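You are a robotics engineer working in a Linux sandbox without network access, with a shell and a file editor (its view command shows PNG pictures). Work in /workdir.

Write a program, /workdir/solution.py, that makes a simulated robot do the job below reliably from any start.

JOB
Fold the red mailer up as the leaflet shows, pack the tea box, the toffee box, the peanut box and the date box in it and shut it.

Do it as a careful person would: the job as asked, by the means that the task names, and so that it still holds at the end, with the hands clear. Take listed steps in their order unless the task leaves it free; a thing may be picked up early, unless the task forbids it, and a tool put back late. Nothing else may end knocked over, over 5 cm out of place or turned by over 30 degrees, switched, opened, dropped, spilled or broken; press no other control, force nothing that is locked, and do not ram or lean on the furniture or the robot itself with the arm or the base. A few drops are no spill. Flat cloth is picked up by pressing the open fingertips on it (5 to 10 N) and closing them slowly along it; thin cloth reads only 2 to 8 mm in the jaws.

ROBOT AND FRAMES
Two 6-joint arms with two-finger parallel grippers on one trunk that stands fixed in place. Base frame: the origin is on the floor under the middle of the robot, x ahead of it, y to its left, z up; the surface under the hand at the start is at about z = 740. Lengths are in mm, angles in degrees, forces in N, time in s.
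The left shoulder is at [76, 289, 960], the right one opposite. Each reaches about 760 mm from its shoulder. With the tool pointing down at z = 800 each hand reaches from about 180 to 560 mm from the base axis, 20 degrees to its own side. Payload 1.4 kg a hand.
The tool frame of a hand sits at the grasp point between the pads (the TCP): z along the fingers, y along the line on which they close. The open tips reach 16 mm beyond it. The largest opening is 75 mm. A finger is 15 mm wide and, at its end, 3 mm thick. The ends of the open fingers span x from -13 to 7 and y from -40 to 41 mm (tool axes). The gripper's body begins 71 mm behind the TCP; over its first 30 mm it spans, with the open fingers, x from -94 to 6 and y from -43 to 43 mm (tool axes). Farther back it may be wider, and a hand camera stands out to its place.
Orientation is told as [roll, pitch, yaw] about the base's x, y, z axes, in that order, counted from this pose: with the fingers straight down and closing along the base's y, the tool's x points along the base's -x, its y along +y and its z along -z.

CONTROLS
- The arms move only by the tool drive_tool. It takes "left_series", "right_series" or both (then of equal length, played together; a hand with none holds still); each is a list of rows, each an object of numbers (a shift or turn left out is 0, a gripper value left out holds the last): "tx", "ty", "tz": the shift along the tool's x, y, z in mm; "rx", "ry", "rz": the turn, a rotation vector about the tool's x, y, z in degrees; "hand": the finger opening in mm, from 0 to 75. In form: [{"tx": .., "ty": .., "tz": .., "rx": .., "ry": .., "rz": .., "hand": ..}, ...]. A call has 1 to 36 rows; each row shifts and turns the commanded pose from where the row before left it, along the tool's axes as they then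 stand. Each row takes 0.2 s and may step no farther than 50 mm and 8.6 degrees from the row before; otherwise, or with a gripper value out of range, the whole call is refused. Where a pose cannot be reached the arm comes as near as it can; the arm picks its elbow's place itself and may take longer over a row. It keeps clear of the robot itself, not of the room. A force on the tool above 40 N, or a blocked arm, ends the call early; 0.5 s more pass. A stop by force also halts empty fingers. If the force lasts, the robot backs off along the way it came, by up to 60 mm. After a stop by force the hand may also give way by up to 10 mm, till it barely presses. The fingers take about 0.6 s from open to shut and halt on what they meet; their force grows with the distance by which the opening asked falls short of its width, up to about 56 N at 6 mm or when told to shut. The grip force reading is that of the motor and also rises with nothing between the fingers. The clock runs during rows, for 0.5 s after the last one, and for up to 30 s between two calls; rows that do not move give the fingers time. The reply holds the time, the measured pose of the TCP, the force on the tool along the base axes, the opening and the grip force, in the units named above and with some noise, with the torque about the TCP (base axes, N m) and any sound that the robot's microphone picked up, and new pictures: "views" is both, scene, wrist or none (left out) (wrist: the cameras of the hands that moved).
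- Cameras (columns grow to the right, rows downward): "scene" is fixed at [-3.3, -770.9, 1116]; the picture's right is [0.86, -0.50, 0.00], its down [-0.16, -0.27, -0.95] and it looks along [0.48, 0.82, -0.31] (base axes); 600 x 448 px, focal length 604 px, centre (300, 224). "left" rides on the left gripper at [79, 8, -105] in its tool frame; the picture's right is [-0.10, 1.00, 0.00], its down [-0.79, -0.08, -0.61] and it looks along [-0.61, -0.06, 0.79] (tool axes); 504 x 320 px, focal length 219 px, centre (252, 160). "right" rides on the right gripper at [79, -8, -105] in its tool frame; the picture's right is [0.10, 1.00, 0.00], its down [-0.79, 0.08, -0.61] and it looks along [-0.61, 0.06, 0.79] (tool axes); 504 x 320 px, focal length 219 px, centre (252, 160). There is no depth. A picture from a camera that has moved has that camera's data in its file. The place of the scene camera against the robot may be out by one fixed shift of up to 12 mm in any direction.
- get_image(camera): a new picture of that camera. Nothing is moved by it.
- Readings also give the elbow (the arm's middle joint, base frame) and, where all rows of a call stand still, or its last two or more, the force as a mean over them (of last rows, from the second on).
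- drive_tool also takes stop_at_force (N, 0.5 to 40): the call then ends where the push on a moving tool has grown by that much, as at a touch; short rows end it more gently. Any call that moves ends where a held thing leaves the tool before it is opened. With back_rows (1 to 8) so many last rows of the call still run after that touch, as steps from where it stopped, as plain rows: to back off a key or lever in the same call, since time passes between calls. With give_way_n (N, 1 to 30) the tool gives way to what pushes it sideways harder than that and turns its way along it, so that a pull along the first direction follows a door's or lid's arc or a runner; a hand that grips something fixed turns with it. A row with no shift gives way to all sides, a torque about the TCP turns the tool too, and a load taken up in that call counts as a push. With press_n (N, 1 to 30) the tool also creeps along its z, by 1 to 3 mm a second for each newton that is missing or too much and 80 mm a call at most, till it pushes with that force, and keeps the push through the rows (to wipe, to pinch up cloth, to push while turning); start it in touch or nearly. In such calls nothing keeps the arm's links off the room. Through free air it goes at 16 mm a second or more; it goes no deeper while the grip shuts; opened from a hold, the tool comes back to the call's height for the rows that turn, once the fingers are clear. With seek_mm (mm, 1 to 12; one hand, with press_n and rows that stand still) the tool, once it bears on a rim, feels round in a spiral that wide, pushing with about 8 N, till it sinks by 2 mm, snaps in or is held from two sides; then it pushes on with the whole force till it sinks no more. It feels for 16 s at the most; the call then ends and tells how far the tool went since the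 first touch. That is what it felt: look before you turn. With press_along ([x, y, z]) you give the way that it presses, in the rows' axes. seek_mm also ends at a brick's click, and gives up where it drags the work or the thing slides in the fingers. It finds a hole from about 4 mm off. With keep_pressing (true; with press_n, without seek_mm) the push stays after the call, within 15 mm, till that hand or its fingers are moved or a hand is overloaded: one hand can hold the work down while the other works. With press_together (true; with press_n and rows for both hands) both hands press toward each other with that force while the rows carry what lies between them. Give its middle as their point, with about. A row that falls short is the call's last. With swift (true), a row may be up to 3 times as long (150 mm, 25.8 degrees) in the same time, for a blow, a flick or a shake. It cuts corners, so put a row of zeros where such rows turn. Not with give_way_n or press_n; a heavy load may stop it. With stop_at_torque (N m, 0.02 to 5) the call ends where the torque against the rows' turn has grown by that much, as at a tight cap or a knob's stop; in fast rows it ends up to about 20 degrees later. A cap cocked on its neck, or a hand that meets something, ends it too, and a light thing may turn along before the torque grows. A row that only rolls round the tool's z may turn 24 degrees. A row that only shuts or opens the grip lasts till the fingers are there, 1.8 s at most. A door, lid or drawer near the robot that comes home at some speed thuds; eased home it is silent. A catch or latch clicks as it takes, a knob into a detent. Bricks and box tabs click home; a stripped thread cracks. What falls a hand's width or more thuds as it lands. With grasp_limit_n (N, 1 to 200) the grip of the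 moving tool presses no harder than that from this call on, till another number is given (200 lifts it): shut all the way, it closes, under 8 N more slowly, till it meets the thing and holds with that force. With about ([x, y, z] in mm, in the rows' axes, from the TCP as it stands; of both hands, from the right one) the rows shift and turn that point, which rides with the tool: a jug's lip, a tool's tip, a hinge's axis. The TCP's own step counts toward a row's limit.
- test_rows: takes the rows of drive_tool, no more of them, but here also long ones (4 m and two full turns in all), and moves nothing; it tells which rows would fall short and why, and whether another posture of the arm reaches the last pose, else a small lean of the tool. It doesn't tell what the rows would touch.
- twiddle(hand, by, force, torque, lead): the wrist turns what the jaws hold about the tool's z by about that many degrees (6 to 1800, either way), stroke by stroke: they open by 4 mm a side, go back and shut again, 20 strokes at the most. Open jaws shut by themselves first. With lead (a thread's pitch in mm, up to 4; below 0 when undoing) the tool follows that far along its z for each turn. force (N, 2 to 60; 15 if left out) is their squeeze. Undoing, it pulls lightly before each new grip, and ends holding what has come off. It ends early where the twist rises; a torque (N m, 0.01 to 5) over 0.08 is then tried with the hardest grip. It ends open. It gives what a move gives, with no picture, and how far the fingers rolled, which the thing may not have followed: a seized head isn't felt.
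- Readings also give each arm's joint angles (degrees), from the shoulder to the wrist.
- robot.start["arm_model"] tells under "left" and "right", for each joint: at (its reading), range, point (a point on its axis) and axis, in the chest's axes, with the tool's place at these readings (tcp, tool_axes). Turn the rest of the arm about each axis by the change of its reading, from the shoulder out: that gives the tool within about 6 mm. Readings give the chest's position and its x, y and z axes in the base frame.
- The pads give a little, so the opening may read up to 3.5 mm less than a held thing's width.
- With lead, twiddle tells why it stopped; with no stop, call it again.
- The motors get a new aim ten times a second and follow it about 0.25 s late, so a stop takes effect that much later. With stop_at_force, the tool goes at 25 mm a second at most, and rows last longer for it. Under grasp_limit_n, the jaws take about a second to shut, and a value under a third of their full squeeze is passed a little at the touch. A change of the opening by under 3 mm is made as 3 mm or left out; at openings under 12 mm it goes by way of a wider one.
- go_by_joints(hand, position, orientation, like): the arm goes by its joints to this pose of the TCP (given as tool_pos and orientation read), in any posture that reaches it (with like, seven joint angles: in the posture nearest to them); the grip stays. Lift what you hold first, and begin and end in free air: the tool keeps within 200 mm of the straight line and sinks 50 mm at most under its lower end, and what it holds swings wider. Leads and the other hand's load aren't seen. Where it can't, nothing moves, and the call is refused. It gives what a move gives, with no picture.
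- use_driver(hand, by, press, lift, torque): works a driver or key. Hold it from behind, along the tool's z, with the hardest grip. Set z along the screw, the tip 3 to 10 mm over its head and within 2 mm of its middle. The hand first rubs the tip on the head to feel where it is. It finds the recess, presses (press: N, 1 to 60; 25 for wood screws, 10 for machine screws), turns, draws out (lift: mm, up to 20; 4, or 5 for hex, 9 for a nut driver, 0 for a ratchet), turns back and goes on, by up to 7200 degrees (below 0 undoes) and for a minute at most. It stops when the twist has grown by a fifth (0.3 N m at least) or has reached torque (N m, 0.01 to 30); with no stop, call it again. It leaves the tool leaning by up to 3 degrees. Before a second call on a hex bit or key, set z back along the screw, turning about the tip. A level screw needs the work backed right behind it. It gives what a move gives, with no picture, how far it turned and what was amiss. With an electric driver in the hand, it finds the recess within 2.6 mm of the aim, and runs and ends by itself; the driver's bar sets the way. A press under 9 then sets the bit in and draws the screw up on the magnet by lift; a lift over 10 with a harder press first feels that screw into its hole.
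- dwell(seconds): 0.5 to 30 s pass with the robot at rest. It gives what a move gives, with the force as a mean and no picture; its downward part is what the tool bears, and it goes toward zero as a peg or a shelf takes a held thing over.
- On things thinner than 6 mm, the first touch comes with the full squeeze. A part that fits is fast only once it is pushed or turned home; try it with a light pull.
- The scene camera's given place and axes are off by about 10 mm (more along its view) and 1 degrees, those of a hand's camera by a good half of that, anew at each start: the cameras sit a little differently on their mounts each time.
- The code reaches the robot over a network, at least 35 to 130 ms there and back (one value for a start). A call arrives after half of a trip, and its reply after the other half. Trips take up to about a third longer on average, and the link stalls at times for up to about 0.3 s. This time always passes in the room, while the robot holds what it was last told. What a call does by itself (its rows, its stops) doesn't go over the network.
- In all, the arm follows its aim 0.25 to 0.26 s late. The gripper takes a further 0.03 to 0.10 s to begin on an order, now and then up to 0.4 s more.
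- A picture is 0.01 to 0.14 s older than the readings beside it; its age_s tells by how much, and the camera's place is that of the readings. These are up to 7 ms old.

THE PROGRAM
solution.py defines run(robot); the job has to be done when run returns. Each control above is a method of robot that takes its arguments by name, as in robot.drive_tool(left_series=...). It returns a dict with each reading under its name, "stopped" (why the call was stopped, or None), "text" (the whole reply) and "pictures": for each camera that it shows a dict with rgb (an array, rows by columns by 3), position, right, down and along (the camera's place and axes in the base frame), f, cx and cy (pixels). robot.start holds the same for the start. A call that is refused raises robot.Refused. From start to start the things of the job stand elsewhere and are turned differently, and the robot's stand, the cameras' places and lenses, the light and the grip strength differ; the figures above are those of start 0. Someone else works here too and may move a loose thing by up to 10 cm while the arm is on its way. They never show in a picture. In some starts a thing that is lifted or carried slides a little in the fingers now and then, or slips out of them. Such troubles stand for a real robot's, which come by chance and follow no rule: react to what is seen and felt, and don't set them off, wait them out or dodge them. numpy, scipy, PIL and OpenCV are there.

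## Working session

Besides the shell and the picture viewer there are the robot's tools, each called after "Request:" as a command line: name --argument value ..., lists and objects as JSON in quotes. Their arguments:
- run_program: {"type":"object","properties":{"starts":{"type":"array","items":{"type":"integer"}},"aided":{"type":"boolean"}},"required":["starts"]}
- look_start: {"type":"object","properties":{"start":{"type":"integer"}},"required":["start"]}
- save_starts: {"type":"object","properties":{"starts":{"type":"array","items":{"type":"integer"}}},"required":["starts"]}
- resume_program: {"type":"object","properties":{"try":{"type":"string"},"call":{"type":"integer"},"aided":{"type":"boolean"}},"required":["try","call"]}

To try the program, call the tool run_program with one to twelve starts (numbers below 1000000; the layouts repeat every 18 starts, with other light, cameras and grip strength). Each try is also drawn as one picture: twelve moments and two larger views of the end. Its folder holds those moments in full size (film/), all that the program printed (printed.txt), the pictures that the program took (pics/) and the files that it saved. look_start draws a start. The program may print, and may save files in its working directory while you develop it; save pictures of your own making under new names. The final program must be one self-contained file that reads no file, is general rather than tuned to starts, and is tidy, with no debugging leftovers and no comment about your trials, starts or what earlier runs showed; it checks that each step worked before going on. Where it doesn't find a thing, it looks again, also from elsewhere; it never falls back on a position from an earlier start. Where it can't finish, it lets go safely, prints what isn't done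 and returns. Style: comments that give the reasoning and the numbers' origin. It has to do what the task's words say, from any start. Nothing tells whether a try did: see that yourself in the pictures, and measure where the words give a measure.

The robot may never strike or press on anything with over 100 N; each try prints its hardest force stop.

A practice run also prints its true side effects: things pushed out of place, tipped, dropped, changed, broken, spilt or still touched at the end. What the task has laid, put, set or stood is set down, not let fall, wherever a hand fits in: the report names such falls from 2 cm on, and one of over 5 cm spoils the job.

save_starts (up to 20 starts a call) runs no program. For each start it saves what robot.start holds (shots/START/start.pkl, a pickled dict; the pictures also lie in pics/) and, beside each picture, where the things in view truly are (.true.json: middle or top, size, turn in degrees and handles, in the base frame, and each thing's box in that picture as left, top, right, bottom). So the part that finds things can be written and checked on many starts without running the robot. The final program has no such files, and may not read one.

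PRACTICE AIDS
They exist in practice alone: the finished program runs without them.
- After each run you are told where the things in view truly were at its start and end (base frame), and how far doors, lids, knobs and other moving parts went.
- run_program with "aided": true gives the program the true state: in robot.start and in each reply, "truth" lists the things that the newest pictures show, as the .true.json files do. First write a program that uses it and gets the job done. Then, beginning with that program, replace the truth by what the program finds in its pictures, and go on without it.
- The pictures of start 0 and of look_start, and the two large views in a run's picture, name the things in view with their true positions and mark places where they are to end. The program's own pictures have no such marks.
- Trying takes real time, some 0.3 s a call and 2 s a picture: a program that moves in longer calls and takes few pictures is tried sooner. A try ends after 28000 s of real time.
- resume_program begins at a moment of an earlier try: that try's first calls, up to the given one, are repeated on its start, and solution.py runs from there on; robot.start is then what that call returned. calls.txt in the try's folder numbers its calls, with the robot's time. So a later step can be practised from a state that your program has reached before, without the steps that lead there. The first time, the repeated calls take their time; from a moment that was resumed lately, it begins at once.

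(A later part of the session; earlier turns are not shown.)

```bash
cd /workdir; sed -i "s/if l.startswith('  .'):/if l.startswith('  . bare'):\n            if float(l.split()[-1])>.1: out+=' bare'+l.split()[-1]\n            continue\n        if l.startswith('  .'):/" s; ./s
```

```text
#20 | m0.64 | |. | m0.67 | BAC47 | FRO49 | BAC87 LBE-12 RBE-12 | FRO84 | RFE88 RBE98 | LFE88 LBE96 | LI99 | RI93 |.. [.298 the tea box is no longer there]..... | TUC52 | RW91 | LW92 | LID91 TUC88 [.472 The mailer is folded, packed and shut.] end #475 t802 cpu25
#21 | m0.66 | |.. | m0.66 | BAC47 | FRO49 | BAC86 | FRO85 | RFE86 RBE96 | LFE89 LBE98 | LI92 | RI91 | LR75/88 | TUC54 LR75/88 | LR74/88 RW90 | LW93 LR74/88 | LID91 TUC88 LR73/88 [.459 The mailer is folded, packed and shut.] end #462 t769 cpu25
#22 | m0.53 | |. | m0.65 | BAC46 | FRO50 | BAC86 LBE-11 RBE-11 | FRO84 | RFE90 RBE98 | LFE90 LBE94 | [.192 SAB no rocking] LI27/1 LI23/1 LR49/72 LI57/108 | LR50/72 LI57/108 RI99 | LR50/72 LI57/108 LR50/72 LI57/108 LR50/72 LI57/108 LR50/75 LI57/104 [348 tof True d(-1,15,1) z3] LR50/75 LI57/104 LR50/76 LI57/103 [372 tea True d(-1,15,-1) z3] LR50/76 LI57/103 LR50/76 LI57/103 | TUC53 LR50/76 LI57/103 | LR50/76 LI56/103 RW93 | LW92 LR51/76 LI56/103 | LID17 TUC80 LR51/76 LI56/103 bare0.200 [.486 the mailer has been moved] LR51/95 LI56/84 bare0.194 LR51/95 LI56/84 LID91 LR51/95 LI56/85 [.534 The mailer is folded, packed and shut.] end #537 t936 cpu29
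#23 | m0.70 | |.. | m0.63 | BAC47 | FRO49 | BAC86 LBE-11 RBE-11 | FRO84 | RFE90 RBE98 | LFE87 LBE97 | LI98 | [.248 SAB no rocking] [.253 stopped in row 3 (right hand): the held thing left the tool; the commanded pose is now the measured one] [.254 The left hand is hindered on its way out: left hand out of reach, approached as far as the arm can] L262d(-1,1,0)s0.59 RI48 RR53/40 RI61 RI99 |........ | TUC52 | RW92 | LW93 | LID91 TUC88 [.511 The mailer is folded, packed and shut.] end #514 t858 cpu26
#24 | m0.48 | | L55d(-1,2,1)s0.58. | m0.74 | BAC47 | FRO51 | BAC87 LBE-12 RBE-12 | FRO82 | RFE91 RBE96 | LFE89 LBE94 | LI99 | RI98 |...... [.394 a finger came down on top of the peanut box].. | TUC52 | RW91 | LW92 | LID12 TUC72 bare0.175 LR76/92 LID91 TUC88 LR76/92 LI88 [.559 The mailer is folded, packed and shut.] end #562 t1010 cpu30
#25 | m0.59 | |. | m0.66 | BAC47 | FRO51 | BAC86 | FRO84 | RFE87 RBE98 | LFE88 LBE99 | LI99 | RI98 |...... [.338 the date box isn't seen in the mailer] [.361 the date box isn't in view] | TUC53 | RW92 | LW93 | [.476 SAB lid] [.476 sabotage] LID15 TUC82 bare0.233 [.487 the mailer has been moved] LR69/95 LID74 TUC89/102 LR69/95 LI99/85 [.521 Giving up: it didn't work in 3 tries. ] end #524 t894 cpu28
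#26 | m0.65 | |..... | m0.65 | BAC46 | FRO50 | BAC86 LBE-11 RBE-11 | FRO84 | RFE89 RBE96 | LFE85 LBE99 | LI98 | RR46/27 RI55/1 RI29/1 RI29/1 RI29/1 [.416 Giving up: it didn't work in 4 tries. ] end #419 t776 cpu22
#27 | m0.48 | [.44 stopped in row 4 (right hand): the force on the tool passed its limit at 40 N (the readings are from after the stop); the commande] |. | m0.67 | BAC47 | FRO49 | BAC86 LBE-11 RBE-11 | FRO84 |. RFE90 RBE97 |. LFE87 LBE98 | LI92 | RI91 | | TUC52 | LR74/87 RW91 | LW92 LR74/87 | LID92 TUC88 LR73/87 [.495 The mailer is folded, packed and shut.] end #498 t855 cpu25
#28 | m1.93 | |.... | m0.75 | BAC47 | FRO51 | bare0.167 BAC87 LBE-12 RBE-12 | FRO85 | RFE88 RBE96 | LFE89 LBE97 | LI99 | RI98 | [.288 SAB drop]. [.294 the toffee box isn't square in the jaws]........ | TUC52 | RW91 | LW92 | LID92 TUC77/88 [.491 The mailer is folded, packed and shut.] end #494 t841 cpu26
#29 | m0.57 | |.. | m0.65 | BAC47 | FRO49 | BAC87 LBE-12 RBE-12 | FRO83 | RFE87 RBE96 | LFE87 LBE95 | LI93 | RI99 |..... | TUC53 | RW93 | LW91 | LID91 TUC88 [.454 The mailer is folded, packed and shut.] end #457 t767 cpu24
#30 | m0.57 | |.. | m0.94 | [.197 Giving up: it didn't work in 6 tries. ] end #200 t362 cpu11
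#34 | m0.52 | [49 dat True d(14,1,0) z0] [.48 the date box lies otherwise than planned] [66 dat True d(18,0,1) z0] [.65 ~] |.... | m0.60 | BAC45 | FRO50 | BAC85 | FRO85 | RFE88 RBE99 | LFE88 LBE97 | LI96 | RI98 |........ | TUC54 | RW92 | LW92 | LID91 TUC88 [.529 The mailer is folded, packed and shut.] end #532 t913 cpu28
```

```bash
cd /workdir; sed -n '/== lift the back/,$p' runs/055_start30/out.txt | grep "lift_back" | sed -n '1,7p;12,18p' | sed 's/lift_back://' | cut -c1-130; echo; sed -n '/== roll and lock the right/,/ look /p' runs/055_start26/out.txt | sed 's/fold_side:/f/' | sed -n '4,12p' | cut -c1-140; echo;  sed -n '/== roll and lock the left/,/ look /p' runs/055_start22/out.txt | sed 's/fold_side:/f/' | sed -n '6,12p' | cut -c1-140; for s in 24 29; do echo;  sed -n '/== shut/,/ look /p' runs/055_start$s/out.txt | sed 's/shut_lid:....//' | sed -n '5,21p' | cut -c1-100; done
```

```text
  .97 1246 r(200,-106,1)F(-0,-1,1)o59  
  .98 1248 r(183,-100,1)F(-3,-0,-2)o60  
  .99 1257 l(5,24,1)F(3,-1,-21)o0 r(150,-80,-1)F(-2,-0,-3)o60  
  .100 1258 r(108,-86,60)F(0,-1,1)o60  
  .101 1259 l(1,26,-1)F(0,0,-22)o0 r(197,-108,35)F(-1,-1,2)o60  
  .102 1260 r(157,-83,2)F(0,-0,-1)o60  
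  .103 1261 r(20,-105,120)F(-0,-0,0)o60  
  .115 1246 l(202,108,-0)F(0,-0,-1)o60  
  .116 1248 l(192,107,-1)F(-4,-1,-3)o60  
  .117 1257 l(191,106,-1)F(-7,-3,-2)o61 r(1,-19,-2)F(2,1,-19)o0  
  .118 1258 l(111,88,57)F(-0,1,2)o60 M=(422,-7,4)  
  .119 1259 l(198,108,33)F(0,0,0)o60 r(-3,-18,-5)F(-0,-1,-20)o0  
  .120 1260 l(159,82,2)F(-0,1,-1)o60  
  .121 1261 l(20,107,119)F(-0,-0,0)o60  

  .308 shut_on_card:1271 l(-49,36,38)F(0,-1,-2)o3 M=(422,0,3)  
  .309 pinch:1214 l(-51,39,34)F(0,-1,-16)o3  
  .310 f1434 l(-52,43,47)F(0,-1,-1)o3 r(-5,-233,8)F(-0,0,-0)o0 M=(417,3,3) tilt=5  
  .311 f1435 r(-4,-200,8)F(-0,0,-0)o0  
  .312 f1436 l(-54,41,35)F(0,-2,-18)o3 r(-5,-200,10)F(-0,1,-0)o0 M=(418,3,3) RI=4 RO=8 RR=4 tilt=0  
  .313 f1438 r(-10,-84,80)F(-1,1,0)o0 RO=90 RR=6  
  .314 f1441 r(-11,-86,78)F(-1,1,1)o46 RFE=91 RI=7 RR=8  
  .315 roll:1427 r(-11,-80,77)F(-1,3,-0)o46 RFE=93 RR=15  
  .316 roll:1427 r(-8,-83,68)F(-0,5,-3)o46  

  .180 f1434 l(-5,235,5)F(0,-1,-1)o0 r(-50,-51,42)F(-0,-0,1)o2 FRO=88 RO=5 tilt=6  
  .181 f1435 l(-5,202,6)F(0,-2,-1)o0  
  .182 f1436 l(-6,202,7)F(-0,-2,-1)o0 r(-54,-50,29)F(-0,-0,-14)o2 FRO=90 LI=3 LO=6 LR=3 M=(413,-6,2) RO=1 tilt=0  
  .183 f1438 l(-9,85,77)F(-2,0,4)o0 LI=5 LO=90 LR=6  
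  .184 f1441 l(-9,86,74)F(-3,-0,4)o46 LI=7 LR=10  
  .185 roll:1427 l(-10,82,74)F(-1,-3,0)o46 LFE=96 LR=14  
  .186 roll:1427 l(-9,84,68)F(-0,-4,-3)o46 LFE=100  

  .501  l(6,3,168)F(-0,0,-2)o60 LID=7 TUC=72  
  .502  l(1,3,156)F(-0,-1,-3)o60 LID=9 TUC=88  
  .503  l(-3,3,143)F(1,-0,-4)o57 LID=6 TUC=106  
  .504  l(4,3,132)F(1,0,-3)o52 TUC=122  
  .505  l(38,4,120)F(-0,0,-3)o38 LID=8 M=(404,-3,4) TUC=132  
  .506  l(26,5,118)F(-0,-1,-4)o38 LID=15 M=(399,-2,4)  
  .507  l(18,5,117)F(0,-2,-5)o38 M=(394,-2,5) TUC=137  
  .508  l(12,5,114)F(0,-2,-5)o38 LID=21 M=(392,-2,5) TUC=139  
  .509  l(5,4,109)F(1,-2,-5)o38 LID=29 M=(391,-3,5)  
  .510  l(1,3,103)F(-1,-1,-3)o38 LID=36  
  .511  l(2,3,101)F(-1,-1,-4)o38  
  .512  l(6,2,99)F(-2,-1,-4)o38 LID=33 TUC=141  
  .513  l(8,-1,98)F(-1,-2,-7)o48 LID=24 M=(385,-5,5) TUC=126  
  .514  l(12,-3,98)F(1,-5,-12)o57 M=(384,-6,5) TUC=100 tilt=2  
  .515  l(13,-3,95)F(3,-7,-17)o57 LID=30 TUC=96 tilt=6  
  .516  l(13,-2,90)F(0,-5,-20)o55 LID=34 M=(385,-6,4) TUC=94 tilt=10  
  .517  l(11,-12,103)F(-3,1,-2)o55 LID=20 M=(384,-12,3) tilt=0  

  .436  l(7,4,168)F(-0,-1,-3)o60 BAC=91 LID=6 TUC=71  
  .437  l(1,5,157)F(-0,-1,-3)o60 LID=9 TUC=86  
  .438  l(1,5,144)F(1,-1,-3)o56 TUC=105  
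  .439  l(5,4,134)F(1,-0,-3)o50 TUC=121  
  .440  l(38,4,122)F(-0,-0,-3)o37 M=(400,4,3) TUC=129  
  .441  l(28,5,120)F(-0,-1,-4)o37 LID=18  
  .442  l(18,6,117)F(0,-1,-5)o37 LID=25 M=(398,4,4) TUC=131  
  .443  l(8,5,111)F(0,-1,-4)o37 LID=35  
  .444  l(2,6,106)F(1,-2,-5)o37 LID=43  
  .445  l(-3,5,99)F(0,-1,-4)o37 LID=51  
  .446  l(-4,4,97)F(2,-2,-6)o37 LID=53 M=(397,3,4) TUC=129  
  .447  l(-5,3,92)F(1,-2,-5)o37 LID=58 M=(398,1,4) TUC=124  
  .448  l(-8,1,80)F(-1,-0,-4)o51 LID=69 TUC=104  
  .449  l(-12,5,67)F(-1,0,-4)o56 LID=84 M=(397,1,4) TUC=96  
  .450  l(-16,8,58)F(-1,-0,-7)o56 LID=91 M=(394,3,5) TUC=88  
  .451  l(-18,10,56)F(-0,-1,-13)o56  
  .452  l(-13,0,76)F(0,-1,-1)o56  
```

```bash
cd /workdir && wc -l src/*.py && cat src/6_folds.py
```

```text
  354 src/1_arm.py
  115 src/2_shapes.py
  282 src/3_vision.py
  169 src/4_bench.py
  244 src/5_boxes.py
  380 src/6_folds.py
  116 src/7_job.py
 1660 total
# ------------------------------------------------------------------------------------------------------- the folds
# A crease is elastic for some 15 degrees, then yields at about 0.22 N m for 180 mm of its length, and springs back to
# about 0.6 x (the greatest angle - 20). So whatever is to stand square is first bent to some 150 degrees. The hands'
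# leans are those that keep gripper, camera and wrist clear of the card, of the table and of each other.

class Hinge:
    """A crease through `point`; its plate reaches `outward` and folds toward `inward`."""

    def __init__(self, point, outward, inward=Z):
        self.point, self.outward, self.inward = vec(*point), outward, inward

    def turn(self, angle):
        return turn(np.cross(self.outward, self.inward) * angle)

    def at(self, angle, radius, y=0, behind=1.5):
        """A point `radius` from the crease and `behind` the middle of the card."""
        return self.point + self.turn(angle) @ (self.outward * radius - self.inward * behind) + y * Y

    def force(self, angle, folding, edgewise=0):
        return self.turn(angle) @ (folding * self.inward - edgewise * self.outward)


FRONT, BACK, LID = Hinge((-51.5, 0, 1.5), -X), Hinge((51.5, 0, 1.5), X), Hinge((51.5, 0, 62.4), Z, -X)
WALL, LID_DEPTH = 60.3, 99.6
BESIDE = Way((-20, -195, 110), leaning(-10, -30, -130))         # from here a hand gets at all of its own side
ON_SIDE_WALL = Way((-8, 154, 3), pointing(heading(-103) * sin(28) - Z * cos(28), heading(-103)))


def press(side, spot, opening=0, **meanwhile):
    """The holding hand presses the card on the table. Returns its waypoint for a given sideways force."""
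    def holding(x=0, y=0):
        return spot.by(force=(x, y, -22))                       # friction from this outweighs the folding forces

    side.move(hold=[spot.by(z=100), spot.by(z=40), spot.by(z=10)], hold_grip=opening, **meanwhile)
    side.bench.confirm()
    side.move(hold=[spot.by(z=-3), holding()], mm=10)
    return holding


def pinch(side, y, z, **meanwhile):
    """The holding hand pinches the upright front wall and pushes it down. Returns its waypoint as press does."""
    spot = Way((-51.5, y, z), leaning(0, 42, 90))

    def holding(x=0, y=0):
        return spot.by(force=(x, y, -16))

    side.move(hold=[spot.by(0, 130, 110), spot.by(0, 60, 80), spot.by(0, 25, 42), spot], hold_grip=36, **meanwhile)
    side.bench.confirm()
    shut_on_card(side, side.other)
    side.move(hold=holding())
    return holding


def unpinch(side, holding):
    spot = holding().by()
    side.move(hold=spot)
    side.move(hold_grip=30, wait=2)
    side.move(hold=[spot.by(0, 30, 45), spot.by(0, 130, 90)])
    side.bench.both(HOME)


def bring_back(side):
    """Slide the mailer to the work pose: by its front wall once that stands."""
    if side.angle('front') < 70:
        return side.bench.slide_blank()
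    holding = pinch(side, 36, 36)
    side.move(hold=holding().by())
    side.bench.moved_to(WORK_POSE)
    side.move(hold=holding().by(z=1), mm=8, degrees=3)
    unpinch(side, holding)


def lift_back(side):
    """No finger gets under flat card, so a pad pushed against an edge lifts it by friction. The edge of the lid's wing
    is far enough from the back crease for that to take under 2 N. A first lift leaves a gap, and the second goes with
    the finger under the card."""
    inward, push = heading(160.4), heading(155)                 # square to that edge; a little toward the holding finger
    low, high = turn(11 * heading(70.4)) @ reaching(70.4, 43), reaching(90, 45)     # the idle finger is 11 mm higher
    edge = Way((196, -105, 0), low, tip=(7, -30 * np.sign(low[:, 1] @ inward), 16))
    short, spot = edge.by(*(-8 * inward)), Way((8, 20, 3), leaning(-17, 8, 90))
    holding = press(side, spot, work=[edge.by(-80, -80, 130), edge.by(0, -20, 60), short.by(z=30)], grip=60)
    side.move([short.by(z=8), short.by(z=2), short.by(z=-5)], mm=8)
    off = side.tip() * Z
    side.move([short.by(*off, force=inward - 3 * Z), edge.by(*off, force=4 * inward - 3 * Z)], mm=5)
    off += np.clip((side.tip() - edge.place) @ inward, -2, 3) * inward

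    def at(angle, edgewise=7, under=0, folding=1.7):
        late = np.interp(angle, (25, 70), (0, 1))
        place = BACK.at(angle, 144.5 - 19.5 * late * bool(under), -105) - under * (1 - late) * Z
        axes = low @ turn(turn_vector(low.T @ high) * np.clip((angle - 10) / 85, 0, 1))
        return Way(off + place, axes, BACK.turn(angle) @ (edgewise * push + folding * min(1, angle / 10) * Z), edge.tip)

    side.move(edge.by(*off, force=7 * push - 2.5 * Z), holding(*(-3 * push[:2])), mm=6)
    side.move([at(angle) for angle in (5, 15, 25, 34)], mm=14, wait=8)
    side.move([at(25), at(18), at(14).by(), at(14).by(*(-12 * inward))], holding(), mm=20)
    side.move([edge.by(*(off - 12 * inward + 3 * Z)), edge.by(*(off + 3 * Z), force=5 * push)], mm=10)
    side.move([at(angle, np.interp(angle, (25, 70), (5, 0)), 14) for angle in (10, 25, 35, 45, 60, 75, 86, 97)], mm=12)
    side.rig.dwell(5)
    free = at(45, 0, 1, 0)
    side.move([at(80, 0, 1), at(60, 0, 1, 0), free, free.by(0, -60, 20)], mm=25)
    side.expect(back=(46, 0, 75))
    side.move(free.by(-20, -110, 40), [spot, spot.by(z=5), spot.by(-10, 10, 60), spot.by(-10, 60, 90)], mm=25)
    side.bench.both(HOME)


def shut_on_card(side, hand, squeeze=25):
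    side.rig.move(grips={hand: 0}, grasp_limit_n=squeeze, wait=4)
    if not 1 < side.rig.arms[hand].opening < 8:
        raise Setback("the card isn't between the fingers")


def lift_front(side):
    """Pressing the raised lid flat rocks the blank's front into the air, where the jaws take the front wall.
    Carried to the work pose and brought down upright, it folds against the table."""
    def on_lid(angle, radius=105):
        return Way(BACK.at(angle, radius, 30, -1.5), leaning(-20, 25, 90))

    def gripping(angle, rock=0):
        """Flatter than 62 degrees the hand would meet the trunk; shutting jaws bend the wall by the difference."""
        place = carry(about(BACK.point, rock * Y), FRONT.at(angle, 36, -45, 0))
        return Way(place, FRONT.turn(max(angle + rock, 62) - 90) @ leaning(0, -40, -90))

    back = side.angle('back')
    start, end = gripping(side.angle('front'), back), gripping(72)
    short = start.by(*(-50 * start.axes[:, 2]))
    side.move(short.by(y=-30, z=20), [on_lid(back).by(-80, 80, 80), on_lid(back + 14, 120)], grip=60, hold_grip=0)
    side.move(hold=[on_lid(angle, 105 + angle / 4) for angle in np.linspace(back, 0, 5)] + [on_lid(0).by(force=-4 * Z)], mm=12)
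    side.move([short, start], mm=20)
    shut_on_card(side, side.hand, 35)
    side.move(hold=[on_lid(0), on_lid(0).by(z=30), on_lid(0).by(-40, 160, 130)], mm=24)
    side.bench.moved_to(WORK_POSE)                              # at first nearer, so that the lid rises clear of the leaflet
    side.move([gripping(62 - back, back).by(-22), gripping(45, 22).by(-18), gripping(64, 5).by(-6)], mm=12)
    side.move([gripping(angle).by(force=-4 * Z) for angle in (72, 83, 94)], degrees=4)
    side.rig.dwell(2)
    side.move(end.by(force=-2 * Z))
    side.move(end, grip=60, wait=3)
    side.expect(front=(45, 0, 75))
    side.move(end.by(*(-55 * end.axes[:, 2])), mm=20)
    side.bench.both(HOME)


def under_front(angle, edgewise=0, folding=0):
    """The shut fingers' side against the raised front wall's edge."""
    return Way(FRONT.at(angle, WALL, -55) + (-4, 0, -19), leaning(-10, -30, -90), FRONT.force(angle, folding, edgewise))


def leave_side_wall(side):
    side.move(BESIDE, [ON_SIDE_WALL, ON_SIDE_WALL.by(z=5), ON_SIDE_WALL.by(0, 20, 80)], mm=30)
    side.bench.both(HOME)


def crease_back(side):
    """Fold the back wall far over the floor, pushing on the lid just above the wall, so that it comes back upright."""
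    def axes(angle):
        share = np.clip((angle - 60) / 80, 0, 1)
        return leaning(-5 + 10 * share, -40 + 20 * share, -82 - 30 * share)

    def at(angle, folding=2, inboard=None, drag=0):
        inboard = np.clip((angle - 100) / 35, 0, 1) if inboard is None else inboard
        return Way(BACK.at(angle, 122 - 42 * inboard, -102 + 36 * inboard, 4), axes(angle),
                   BACK.force(angle, folding, drag) + drag * Y)

    def at_edge(angle, edgewise=3):
        return Way(BACK.at(angle, 148, -102) + (2, 0, -20), axes(angle), BACK.force(angle, 1.5, edgewise))

    now = min(side.angle('back'), 66)
    start = at_edge(now)
    press(side, ON_SIDE_WALL, 60, work=[start.by(-30, -110, 70), start.by(18, -45, 25), start.by(18)], grip=0)
    side.move([start.by(force=-2 * X), at_edge(max(now, 60)), at_edge(72, 2), at(90), at(102)], mm=14)
    side.move([at(angle, 2.5, drag=2) for angle in (115, 128, 138)], mm=9)
    side.move([at(148, 5), at(156, 7), at(158, 9)], mm=5)
    side.rig.dwell(5)
    free = at(72, 0, 0)
    side.move([at(140), at(120, 1, .8, -1), at(100, .5, .3, -.5), at(88, 0, 0), free, free.by(0, -80, 20)], mm=20)
    side.expect(back=(86, 30, 110), lid=(8, -5, 30))
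    leave_side_wall(side)


def crease_front(side):
    """Fold the front wall far over the floor, so that it comes back upright."""
    def at(angle, folding):
        share = np.clip((angle - 90) / 60, 0, 1)
        return Way(FRONT.at(angle, 47, -55, 4), leaning(-10 + 2 * share, -30 + 15 * share, -90 - 10 * share),
                   FRONT.force(angle, folding))

    now = min(side.angle('front'), 70)
    start = under_front(now)
    press(side, ON_SIDE_WALL, 60, work=[start.by(20, -110, 80), start.by(-14, -20, 35), start.by(-14)], grip=0)
    side.move([start.by(force=X), under_front(max(now, 65), 1, 2), under_front(80, 1, 3.5)], mm=12)
    side.move([at(angle, 4.5) for angle in (100, 115, 130)], mm=9)
    side.move([at(145, 8), at(155, 11), at(158, 14)], mm=5)
    side.rig.dwell(5)
    side.move([at(140, 4), at(120, 2), at(100, 1), at(72, 0), at(72, 0).by(-5, -60, 40)], mm=20)
    side.expect(front=(86, 20, 110))
    leave_side_wall(side)


def fold_ear(side, front):
    """Sweep an ear round to 150 degrees, low down, where the wall that bears it is stiff."""
    hinge = Hinge((FRONT if front else BACK).at(82, 11.5, -90, 0), -Y, X if front else -X)
    leans = (((-22, -11, 10), (-35, -46, -42), (-85, -76, -80)) if front
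             else ((2, -24, -43), (-43, -38, -46), (-195, -203, -214)))

    def at(angle, folding=1.8, behind=6):
        return Way(hinge.at(angle, 36, behind=behind), leaning(*(np.interp(angle, (0, 70, 150), lean) for lean in leans)),
                   hinge.force(angle, folding))

    start = at(0, 0, 24)
    side.move([BESIDE, start.by(0, -50, 45), start.by(0, -35, 5), start], grip=0)
    side.move([at(angle) for angle in np.linspace(0, 150 if front else 166, 10)], mm=7)     # the back wall gives more
    side.rig.dwell(3)
    side.move([at(130, 1), at(110, .5), at(90, 0), at(70, 0), at(70, 0).by(0, -40, 30)], mm=10)
    side.expect(**{'front_ear' if front else 'back_ear': (87, -20, 125)})


def straighten_walls(side):
    """Folding the ears leans their walls outward: push them upright again."""
    def front(angle, folding=0):
        return Way(FRONT.at(angle, 48, -70, 5), leaning(-10, -30, -90), FRONT.force(angle, folding))

    def back(angle, folding=0):
        return Way(BACK.at(angle, 122, -102, 4), leaning(0, -38, -90), BACK.force(angle, folding))

    side.move([front(50).by(0, -80, 20), front(50), front(70), front(92, 1)], mm=20, grip=0)
    side.move([front(70), front(55), front(55).by(0, -110, 30)], mm=15)
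    side.move([back(56).by(-60, -80), back(56).by(0, -70, 10), back(56).by(0, -40), back(56)])
    side.move([back(72), back(94, 1)], mm=20)
    side.move([back(78), back(66), back(66).by(0, -80, 10)], mm=15)
    side.expect(front=(86, 60, 105), back=(87, 60, 105), lid=(2, -10, 20))


def fold_ears(side):
    press(side, ON_SIDE_WALL, 60, work=BESIDE, grip=0)
    for name in ('back ear', 'front ear'):
        if side.angle(name) < 70:
            fold_ear(side, name == 'front ear')
    straighten_walls(side)
    leave_side_wall(side)


def on_inner_wall(outer, ridge, inner, radius, x, behind):
    """A point of the right inner wall for these hinge angles, and the directions along that wall and into it."""
    def along(angle):
        return vec(0, -cos(angle), sin(angle))

    total = outer + ridge + inner
    top = vec(x, -93.25, 1.5) + 61.15 * along(outer) + 6.7 * along(outer + ridge)
    return top + radius * along(total) - behind * along(total + 90), along(total), along(total + 90)


def fold_side(side):
    """Raise the outer wall, roll the inner wall over the ears and lock its tab in the floor. To begin with, the holding
    hand tilts the mailer, so that the fingers get under the side's edge."""
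    def at(outer, ridge, inner, radius, opening, folding, lean_y=-3, under=0, lean_x=-35, pull=0):
        """The finger nearer the tray's middle works the inner wall: by its back till that is level, then by its pad."""
        place, along, into = on_inner_wall(outer, ridge, inner, radius, -8, 2.5)
        axes = leaning(lean_x, lean_y, 180)
        return Way(place + under * axes[:, 2], axes, folding * into + pull * along,
                   (7, opening / 2 + 2.5 * (ridge + inner < 90), 16))

    def roll(*stages):
        for ridge, inner, radius, opening, folding, lean, pull in stages:
            side.move(at(90, ridge, inner, radius, opening, folding, lean, pull=pull), grip=opening, mm=6, grasp_limit_n=20)

    spot = (36, 36) if side.mailer.angles[side.other + ' outer'] > 45 else (46, 34)
    if side.angle('outer') < 25 or side.angle('inner') < 25:
        gap = at(0, 5, 15, 57, 0, 0, -45, 16, -20)
        holding = pinch(side, *spot, work=[BESIDE.by(y=-30), gap.by(0, -30, 30)], grip=0)
        tilted = holding().by().carried(about(93 * Y, -6 * X, 5 * Z))
        side.move([gap.by(0, -30, 15), gap.by(0, -28)], [holding().by(), tilted], mm=10)
        side.move(gap.by(0, 5), mm=15)
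        side.move(gap.by(0, 3, force=Y), [holding().by(), holding()], mm=8)
        side.expect(outer=(45, 0, 70))
        side.move([at(10, 8, 20, 57, 0, 1, -45, 16, -20), at(25, 10, 26, 50, 0, 1, -42, 16, -22),
                   at(45, 12, 28, 30, 0, 1.2, -30, 0, -26), at(70, 12, 28, 18, 0, 1.5, -18, 0, -30),
                   at(90, 12, 28, 14, 0, 2, -8)], mm=11)
        side.move(at(91, 16, 30, 14, 46, 2), grip=46, wait=3)   # the other finger goes outside the outer wall
        roll((30, 35, 22, 46, 3, -3, 1.5), (50, 38, 22, 46, 3, -3, 2), (70, 40, 22, 46, 3, -3, 2), (90, 40, 22, 46, 3, -3, 3))
    else:                                                       # curled from an earlier go: take it between the jaws
        ways = [at(angle, 70, 40, 30, 40, 2, max(angle - 103, -50)) for angle in np.linspace(side.angle('outer') - 4, 90, 4)]
        short = ways[0].by(*(-35 * ways[0].axes[:, 2]))
        holding = pinch(side, *spot, work=[BESIDE.by(y=-30), short], grip=40)
        side.move(ways, mm=6)
        roll((90, 40, 26, 34, 3, -6, 3))
    side.expect(outer=(52, 19, 91), ridge=(45, 30, 60), inner=(55, 30, 70))         # if it should spring open again
    roll((100, 47, 26, 40, 3, 0, 3), (97, 60, 36, 34, 2, 3, 3), (96, 65, 46, 32, 1.8, 5, 3), (96, 65, 42, 32, 1.8, 5, -1))
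    clicks = side.rig.clicks
    shut = at(90, 70, 110, 42, 10, 0, 5)
    side.move(shut, grip=0, wait=5, mm=2)
    for lean in (9, 13, 17, 21):                                # rocking the shut jaws shears the inner wall down
        if lean < 20 or side.rig.clicks == clicks:
            side.move(at(90, 70, 110, 42, 10, 0, lean, pull=8), wait=2)
    side.move(grip=0, grasp_limit_n=6, wait=4)
    side.move(at(90, 90, 90, 42, 30, 0, 10), grip=30, wait=3)
    if side.rig.clicks > clicks:
        side.expect(outer=(90, 0, 93), ridge=(84, 84, 84), inner=(96, 96, 96))
        side.mailer.angles.update({'front': 90, 'back': 89, side.plate('front ear'): 90, side.plate('back ear'): 90})
    side.move([shut.by(-35, -8, 60)], mm=20)
    side.move(Way((-40, -190, 120), leaning(-20, -20, -150)), grasp_limit_n=25)
    unpinch(side, holding)


def crease_tuck(side):
    """Grip the tuck from the side and turn it over, with the lid leaning back so that only this crease yields."""
    def at(angle, lid=0, push=0):
        hinge = Hinge(LID.at(lid, LID_DEPTH, behind=0), Z, -X)
        return Way(hinge.at(angle + lid, 30, -52, 0), hinge.turn(angle + lid) @ reaching(90, 60), push * X)

    start = at(side.angle('tuck'), side.angle('lid') + side.angle('back') - 90)
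    holding = pinch(side, 36, 36, work=[start.by(-20, -140, 30), start.by(0, -90, 30), start.by(0, -45, 25), start], grip=40)
    shut_on_card(side, side.hand, 35)
    for angle, lid in ((25, 0), (50, -6), (80, -18), (110, -34)):
        side.move([at(angle - 12, lid * .75, 3), at(angle, lid, 3.5)], degrees=5, mm=8)
    side.rig.dwell(2)
    side.move([at(80, -15, 1), at(52)], mm=10)
    side.move(grip=30, wait=2)
    side.move([at(52).by(-20, -50, 16), at(52).by(-20, -130, 16)])
    side.expect(lid=(-4, -30, 30), tuck=(52, -10, 90))
    unpinch(side, holding)


def crease_wing(side):
    """Sweep the wing round with one finger, then squeeze it flat on the lid between both."""
    axes = reaching(90, 75)

    def at(angle, opening, folding=0, behind=2.5):
        hinge = Hinge((51.5 - 3.3 * folding * max(0, cos(angle)), -82, 110), -Y, -X)    # the lid gives 3.3 mm per N
        return Way(hinge.at(angle, 40, behind=behind), axes, hinge.force(angle, folding),
                   (2, -np.sign(axes[0, 1]) * (opening / 2 + 2.5 * (angle < 80)), 16))

    start, outside = at(0, 62, behind=24), Way((0, -220, 150), leaning(-5, -40, -90))
    holding = pinch(side, 36, 36, work=[outside, start.by(0, -60, 10), start], grip=62)
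    side.move([at(angle, 62, 3.5) for angle in (0, 12, 25, 40, 55)] + [at(70, 62, 3)], mm=6)
    for angle, opening in ((90, 62), (110, 60), (130, 52), (145, 42)):
        side.move(at(angle, opening, 3), grip=opening, mm=6, grasp_limit_n=15)
    side.move(at(172, 8), grip=0, wait=10, mm=3)
    squeezed = side.rig.arms[side.hand].opening
    side.move(at(130, 50), grip=50, mm=5)
    side.move([at(110, 62), at(95, 62), at(80, 62), at(80, 62).by(y=-50)], grip=62, mm=8)
    side.expect(lid=(-3, -30, 30), wing=(91, 60, 130) if 4.5 < squeezed < 14 else (20, -10, 110), tuck=(50, 20, 80))
    side.move(outside)
    unpinch(side, holding)


def shut_lid(side):
    """Bend the tuck under with one finger, straddle lid and tuck, and swing them down so that the tuck enters behind
    the front wall. The wings, square to the lid, slide in along the side walls."""
    def at(lid, tuck, tilt, opening, force=(0, 0, 0)):
        """With a tuck angle the front finger is placed on the tuck, without one the rear finger on the lid."""
        axes = turn(-tilt * Y) @ leaning(0, -42, -90)
        front = -np.sign(axes[0, 1]) * opening / 2
        if tuck is None:
            return Way(LID.at(lid, 67), axes, force, (7, -front, 16))
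        return Way(Hinge(LID.at(lid, LID_DEPTH, behind=0), Z, -X).at(lid + tuck, 39), axes, force, (7, front, 16))

    now = side.angle('lid') + side.angle('back') - 90
    ahead = np.clip(now - 4, 0, 44)                             # after an earlier go the lid leans forward
    leaned, start = about(LID.point, -ahead * Y), at(now - ahead, side.angle('tuck'), -ahead / 5, 60)
    path = [way.carried(leaned) for way in (start.by(0, -130, 25), start.by(6, -70, 20), start.by(6, 0, 16), start)]
    side.move(path[:-1], HOME.by(y=-40).mirrored(), grip=60)
    side.bench.confirm()
    side.move(path[-1])
    side.expect(lid=(30, -10, 94), tuck=(60, 30, 110))          # if it should spring open again
    for lid, tuck, tilt, opening, force in ((6, 65, 0, 60, (0, 0, -4)), (8, 85, 0, 60, (.3, 0, -4)),
                                            (8, 102, -5, 56, (.7, 0, -4.5)), (10, 120, -10, 50, (1, 0, -4.5))):
        side.move(at(lid, tuck, tilt - ahead / 5, opening, force).carried(leaned), grip=opening, mm=6, grasp_limit_n=20)
    side.move(at(12, None, -8, 38, -4.5 * Z).carried(leaned), grip=38, mm=4, wait=3)
    for lid in (22, 32, 42, 50, 56):
        if lid > 12 + ahead:
            side.move(at(lid, None, lid - 20, 38, (-.3, 0, np.interp(lid, (20, 50), (-4.5, -3.2)))), mm=6)
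    for lid, tilt, opening, push in ((63, 32, 38, 3), (70, 22, 38, 3), (77, 14, 50, 4), (85, 14, 56, 5),
                                     (90, 14, 56, 8), (90, 14, 56, 14)):
        side.move(at(lid, None, tilt, opening, -push * Z), grip=opening, mm=4)
    end = at(90, None, 14, 56)
    side.move([end, end.by(z=10)], mm=4)
    side.move([end.by(z=60), end.by(0, -120, 100)])
    side.expect(lid=(91, -11, 94), tuck=(88, 31, 100), left_wing=(91, 1, 94), right_wing=(91, 1, 94))
    side.bench.both(HOME)
```

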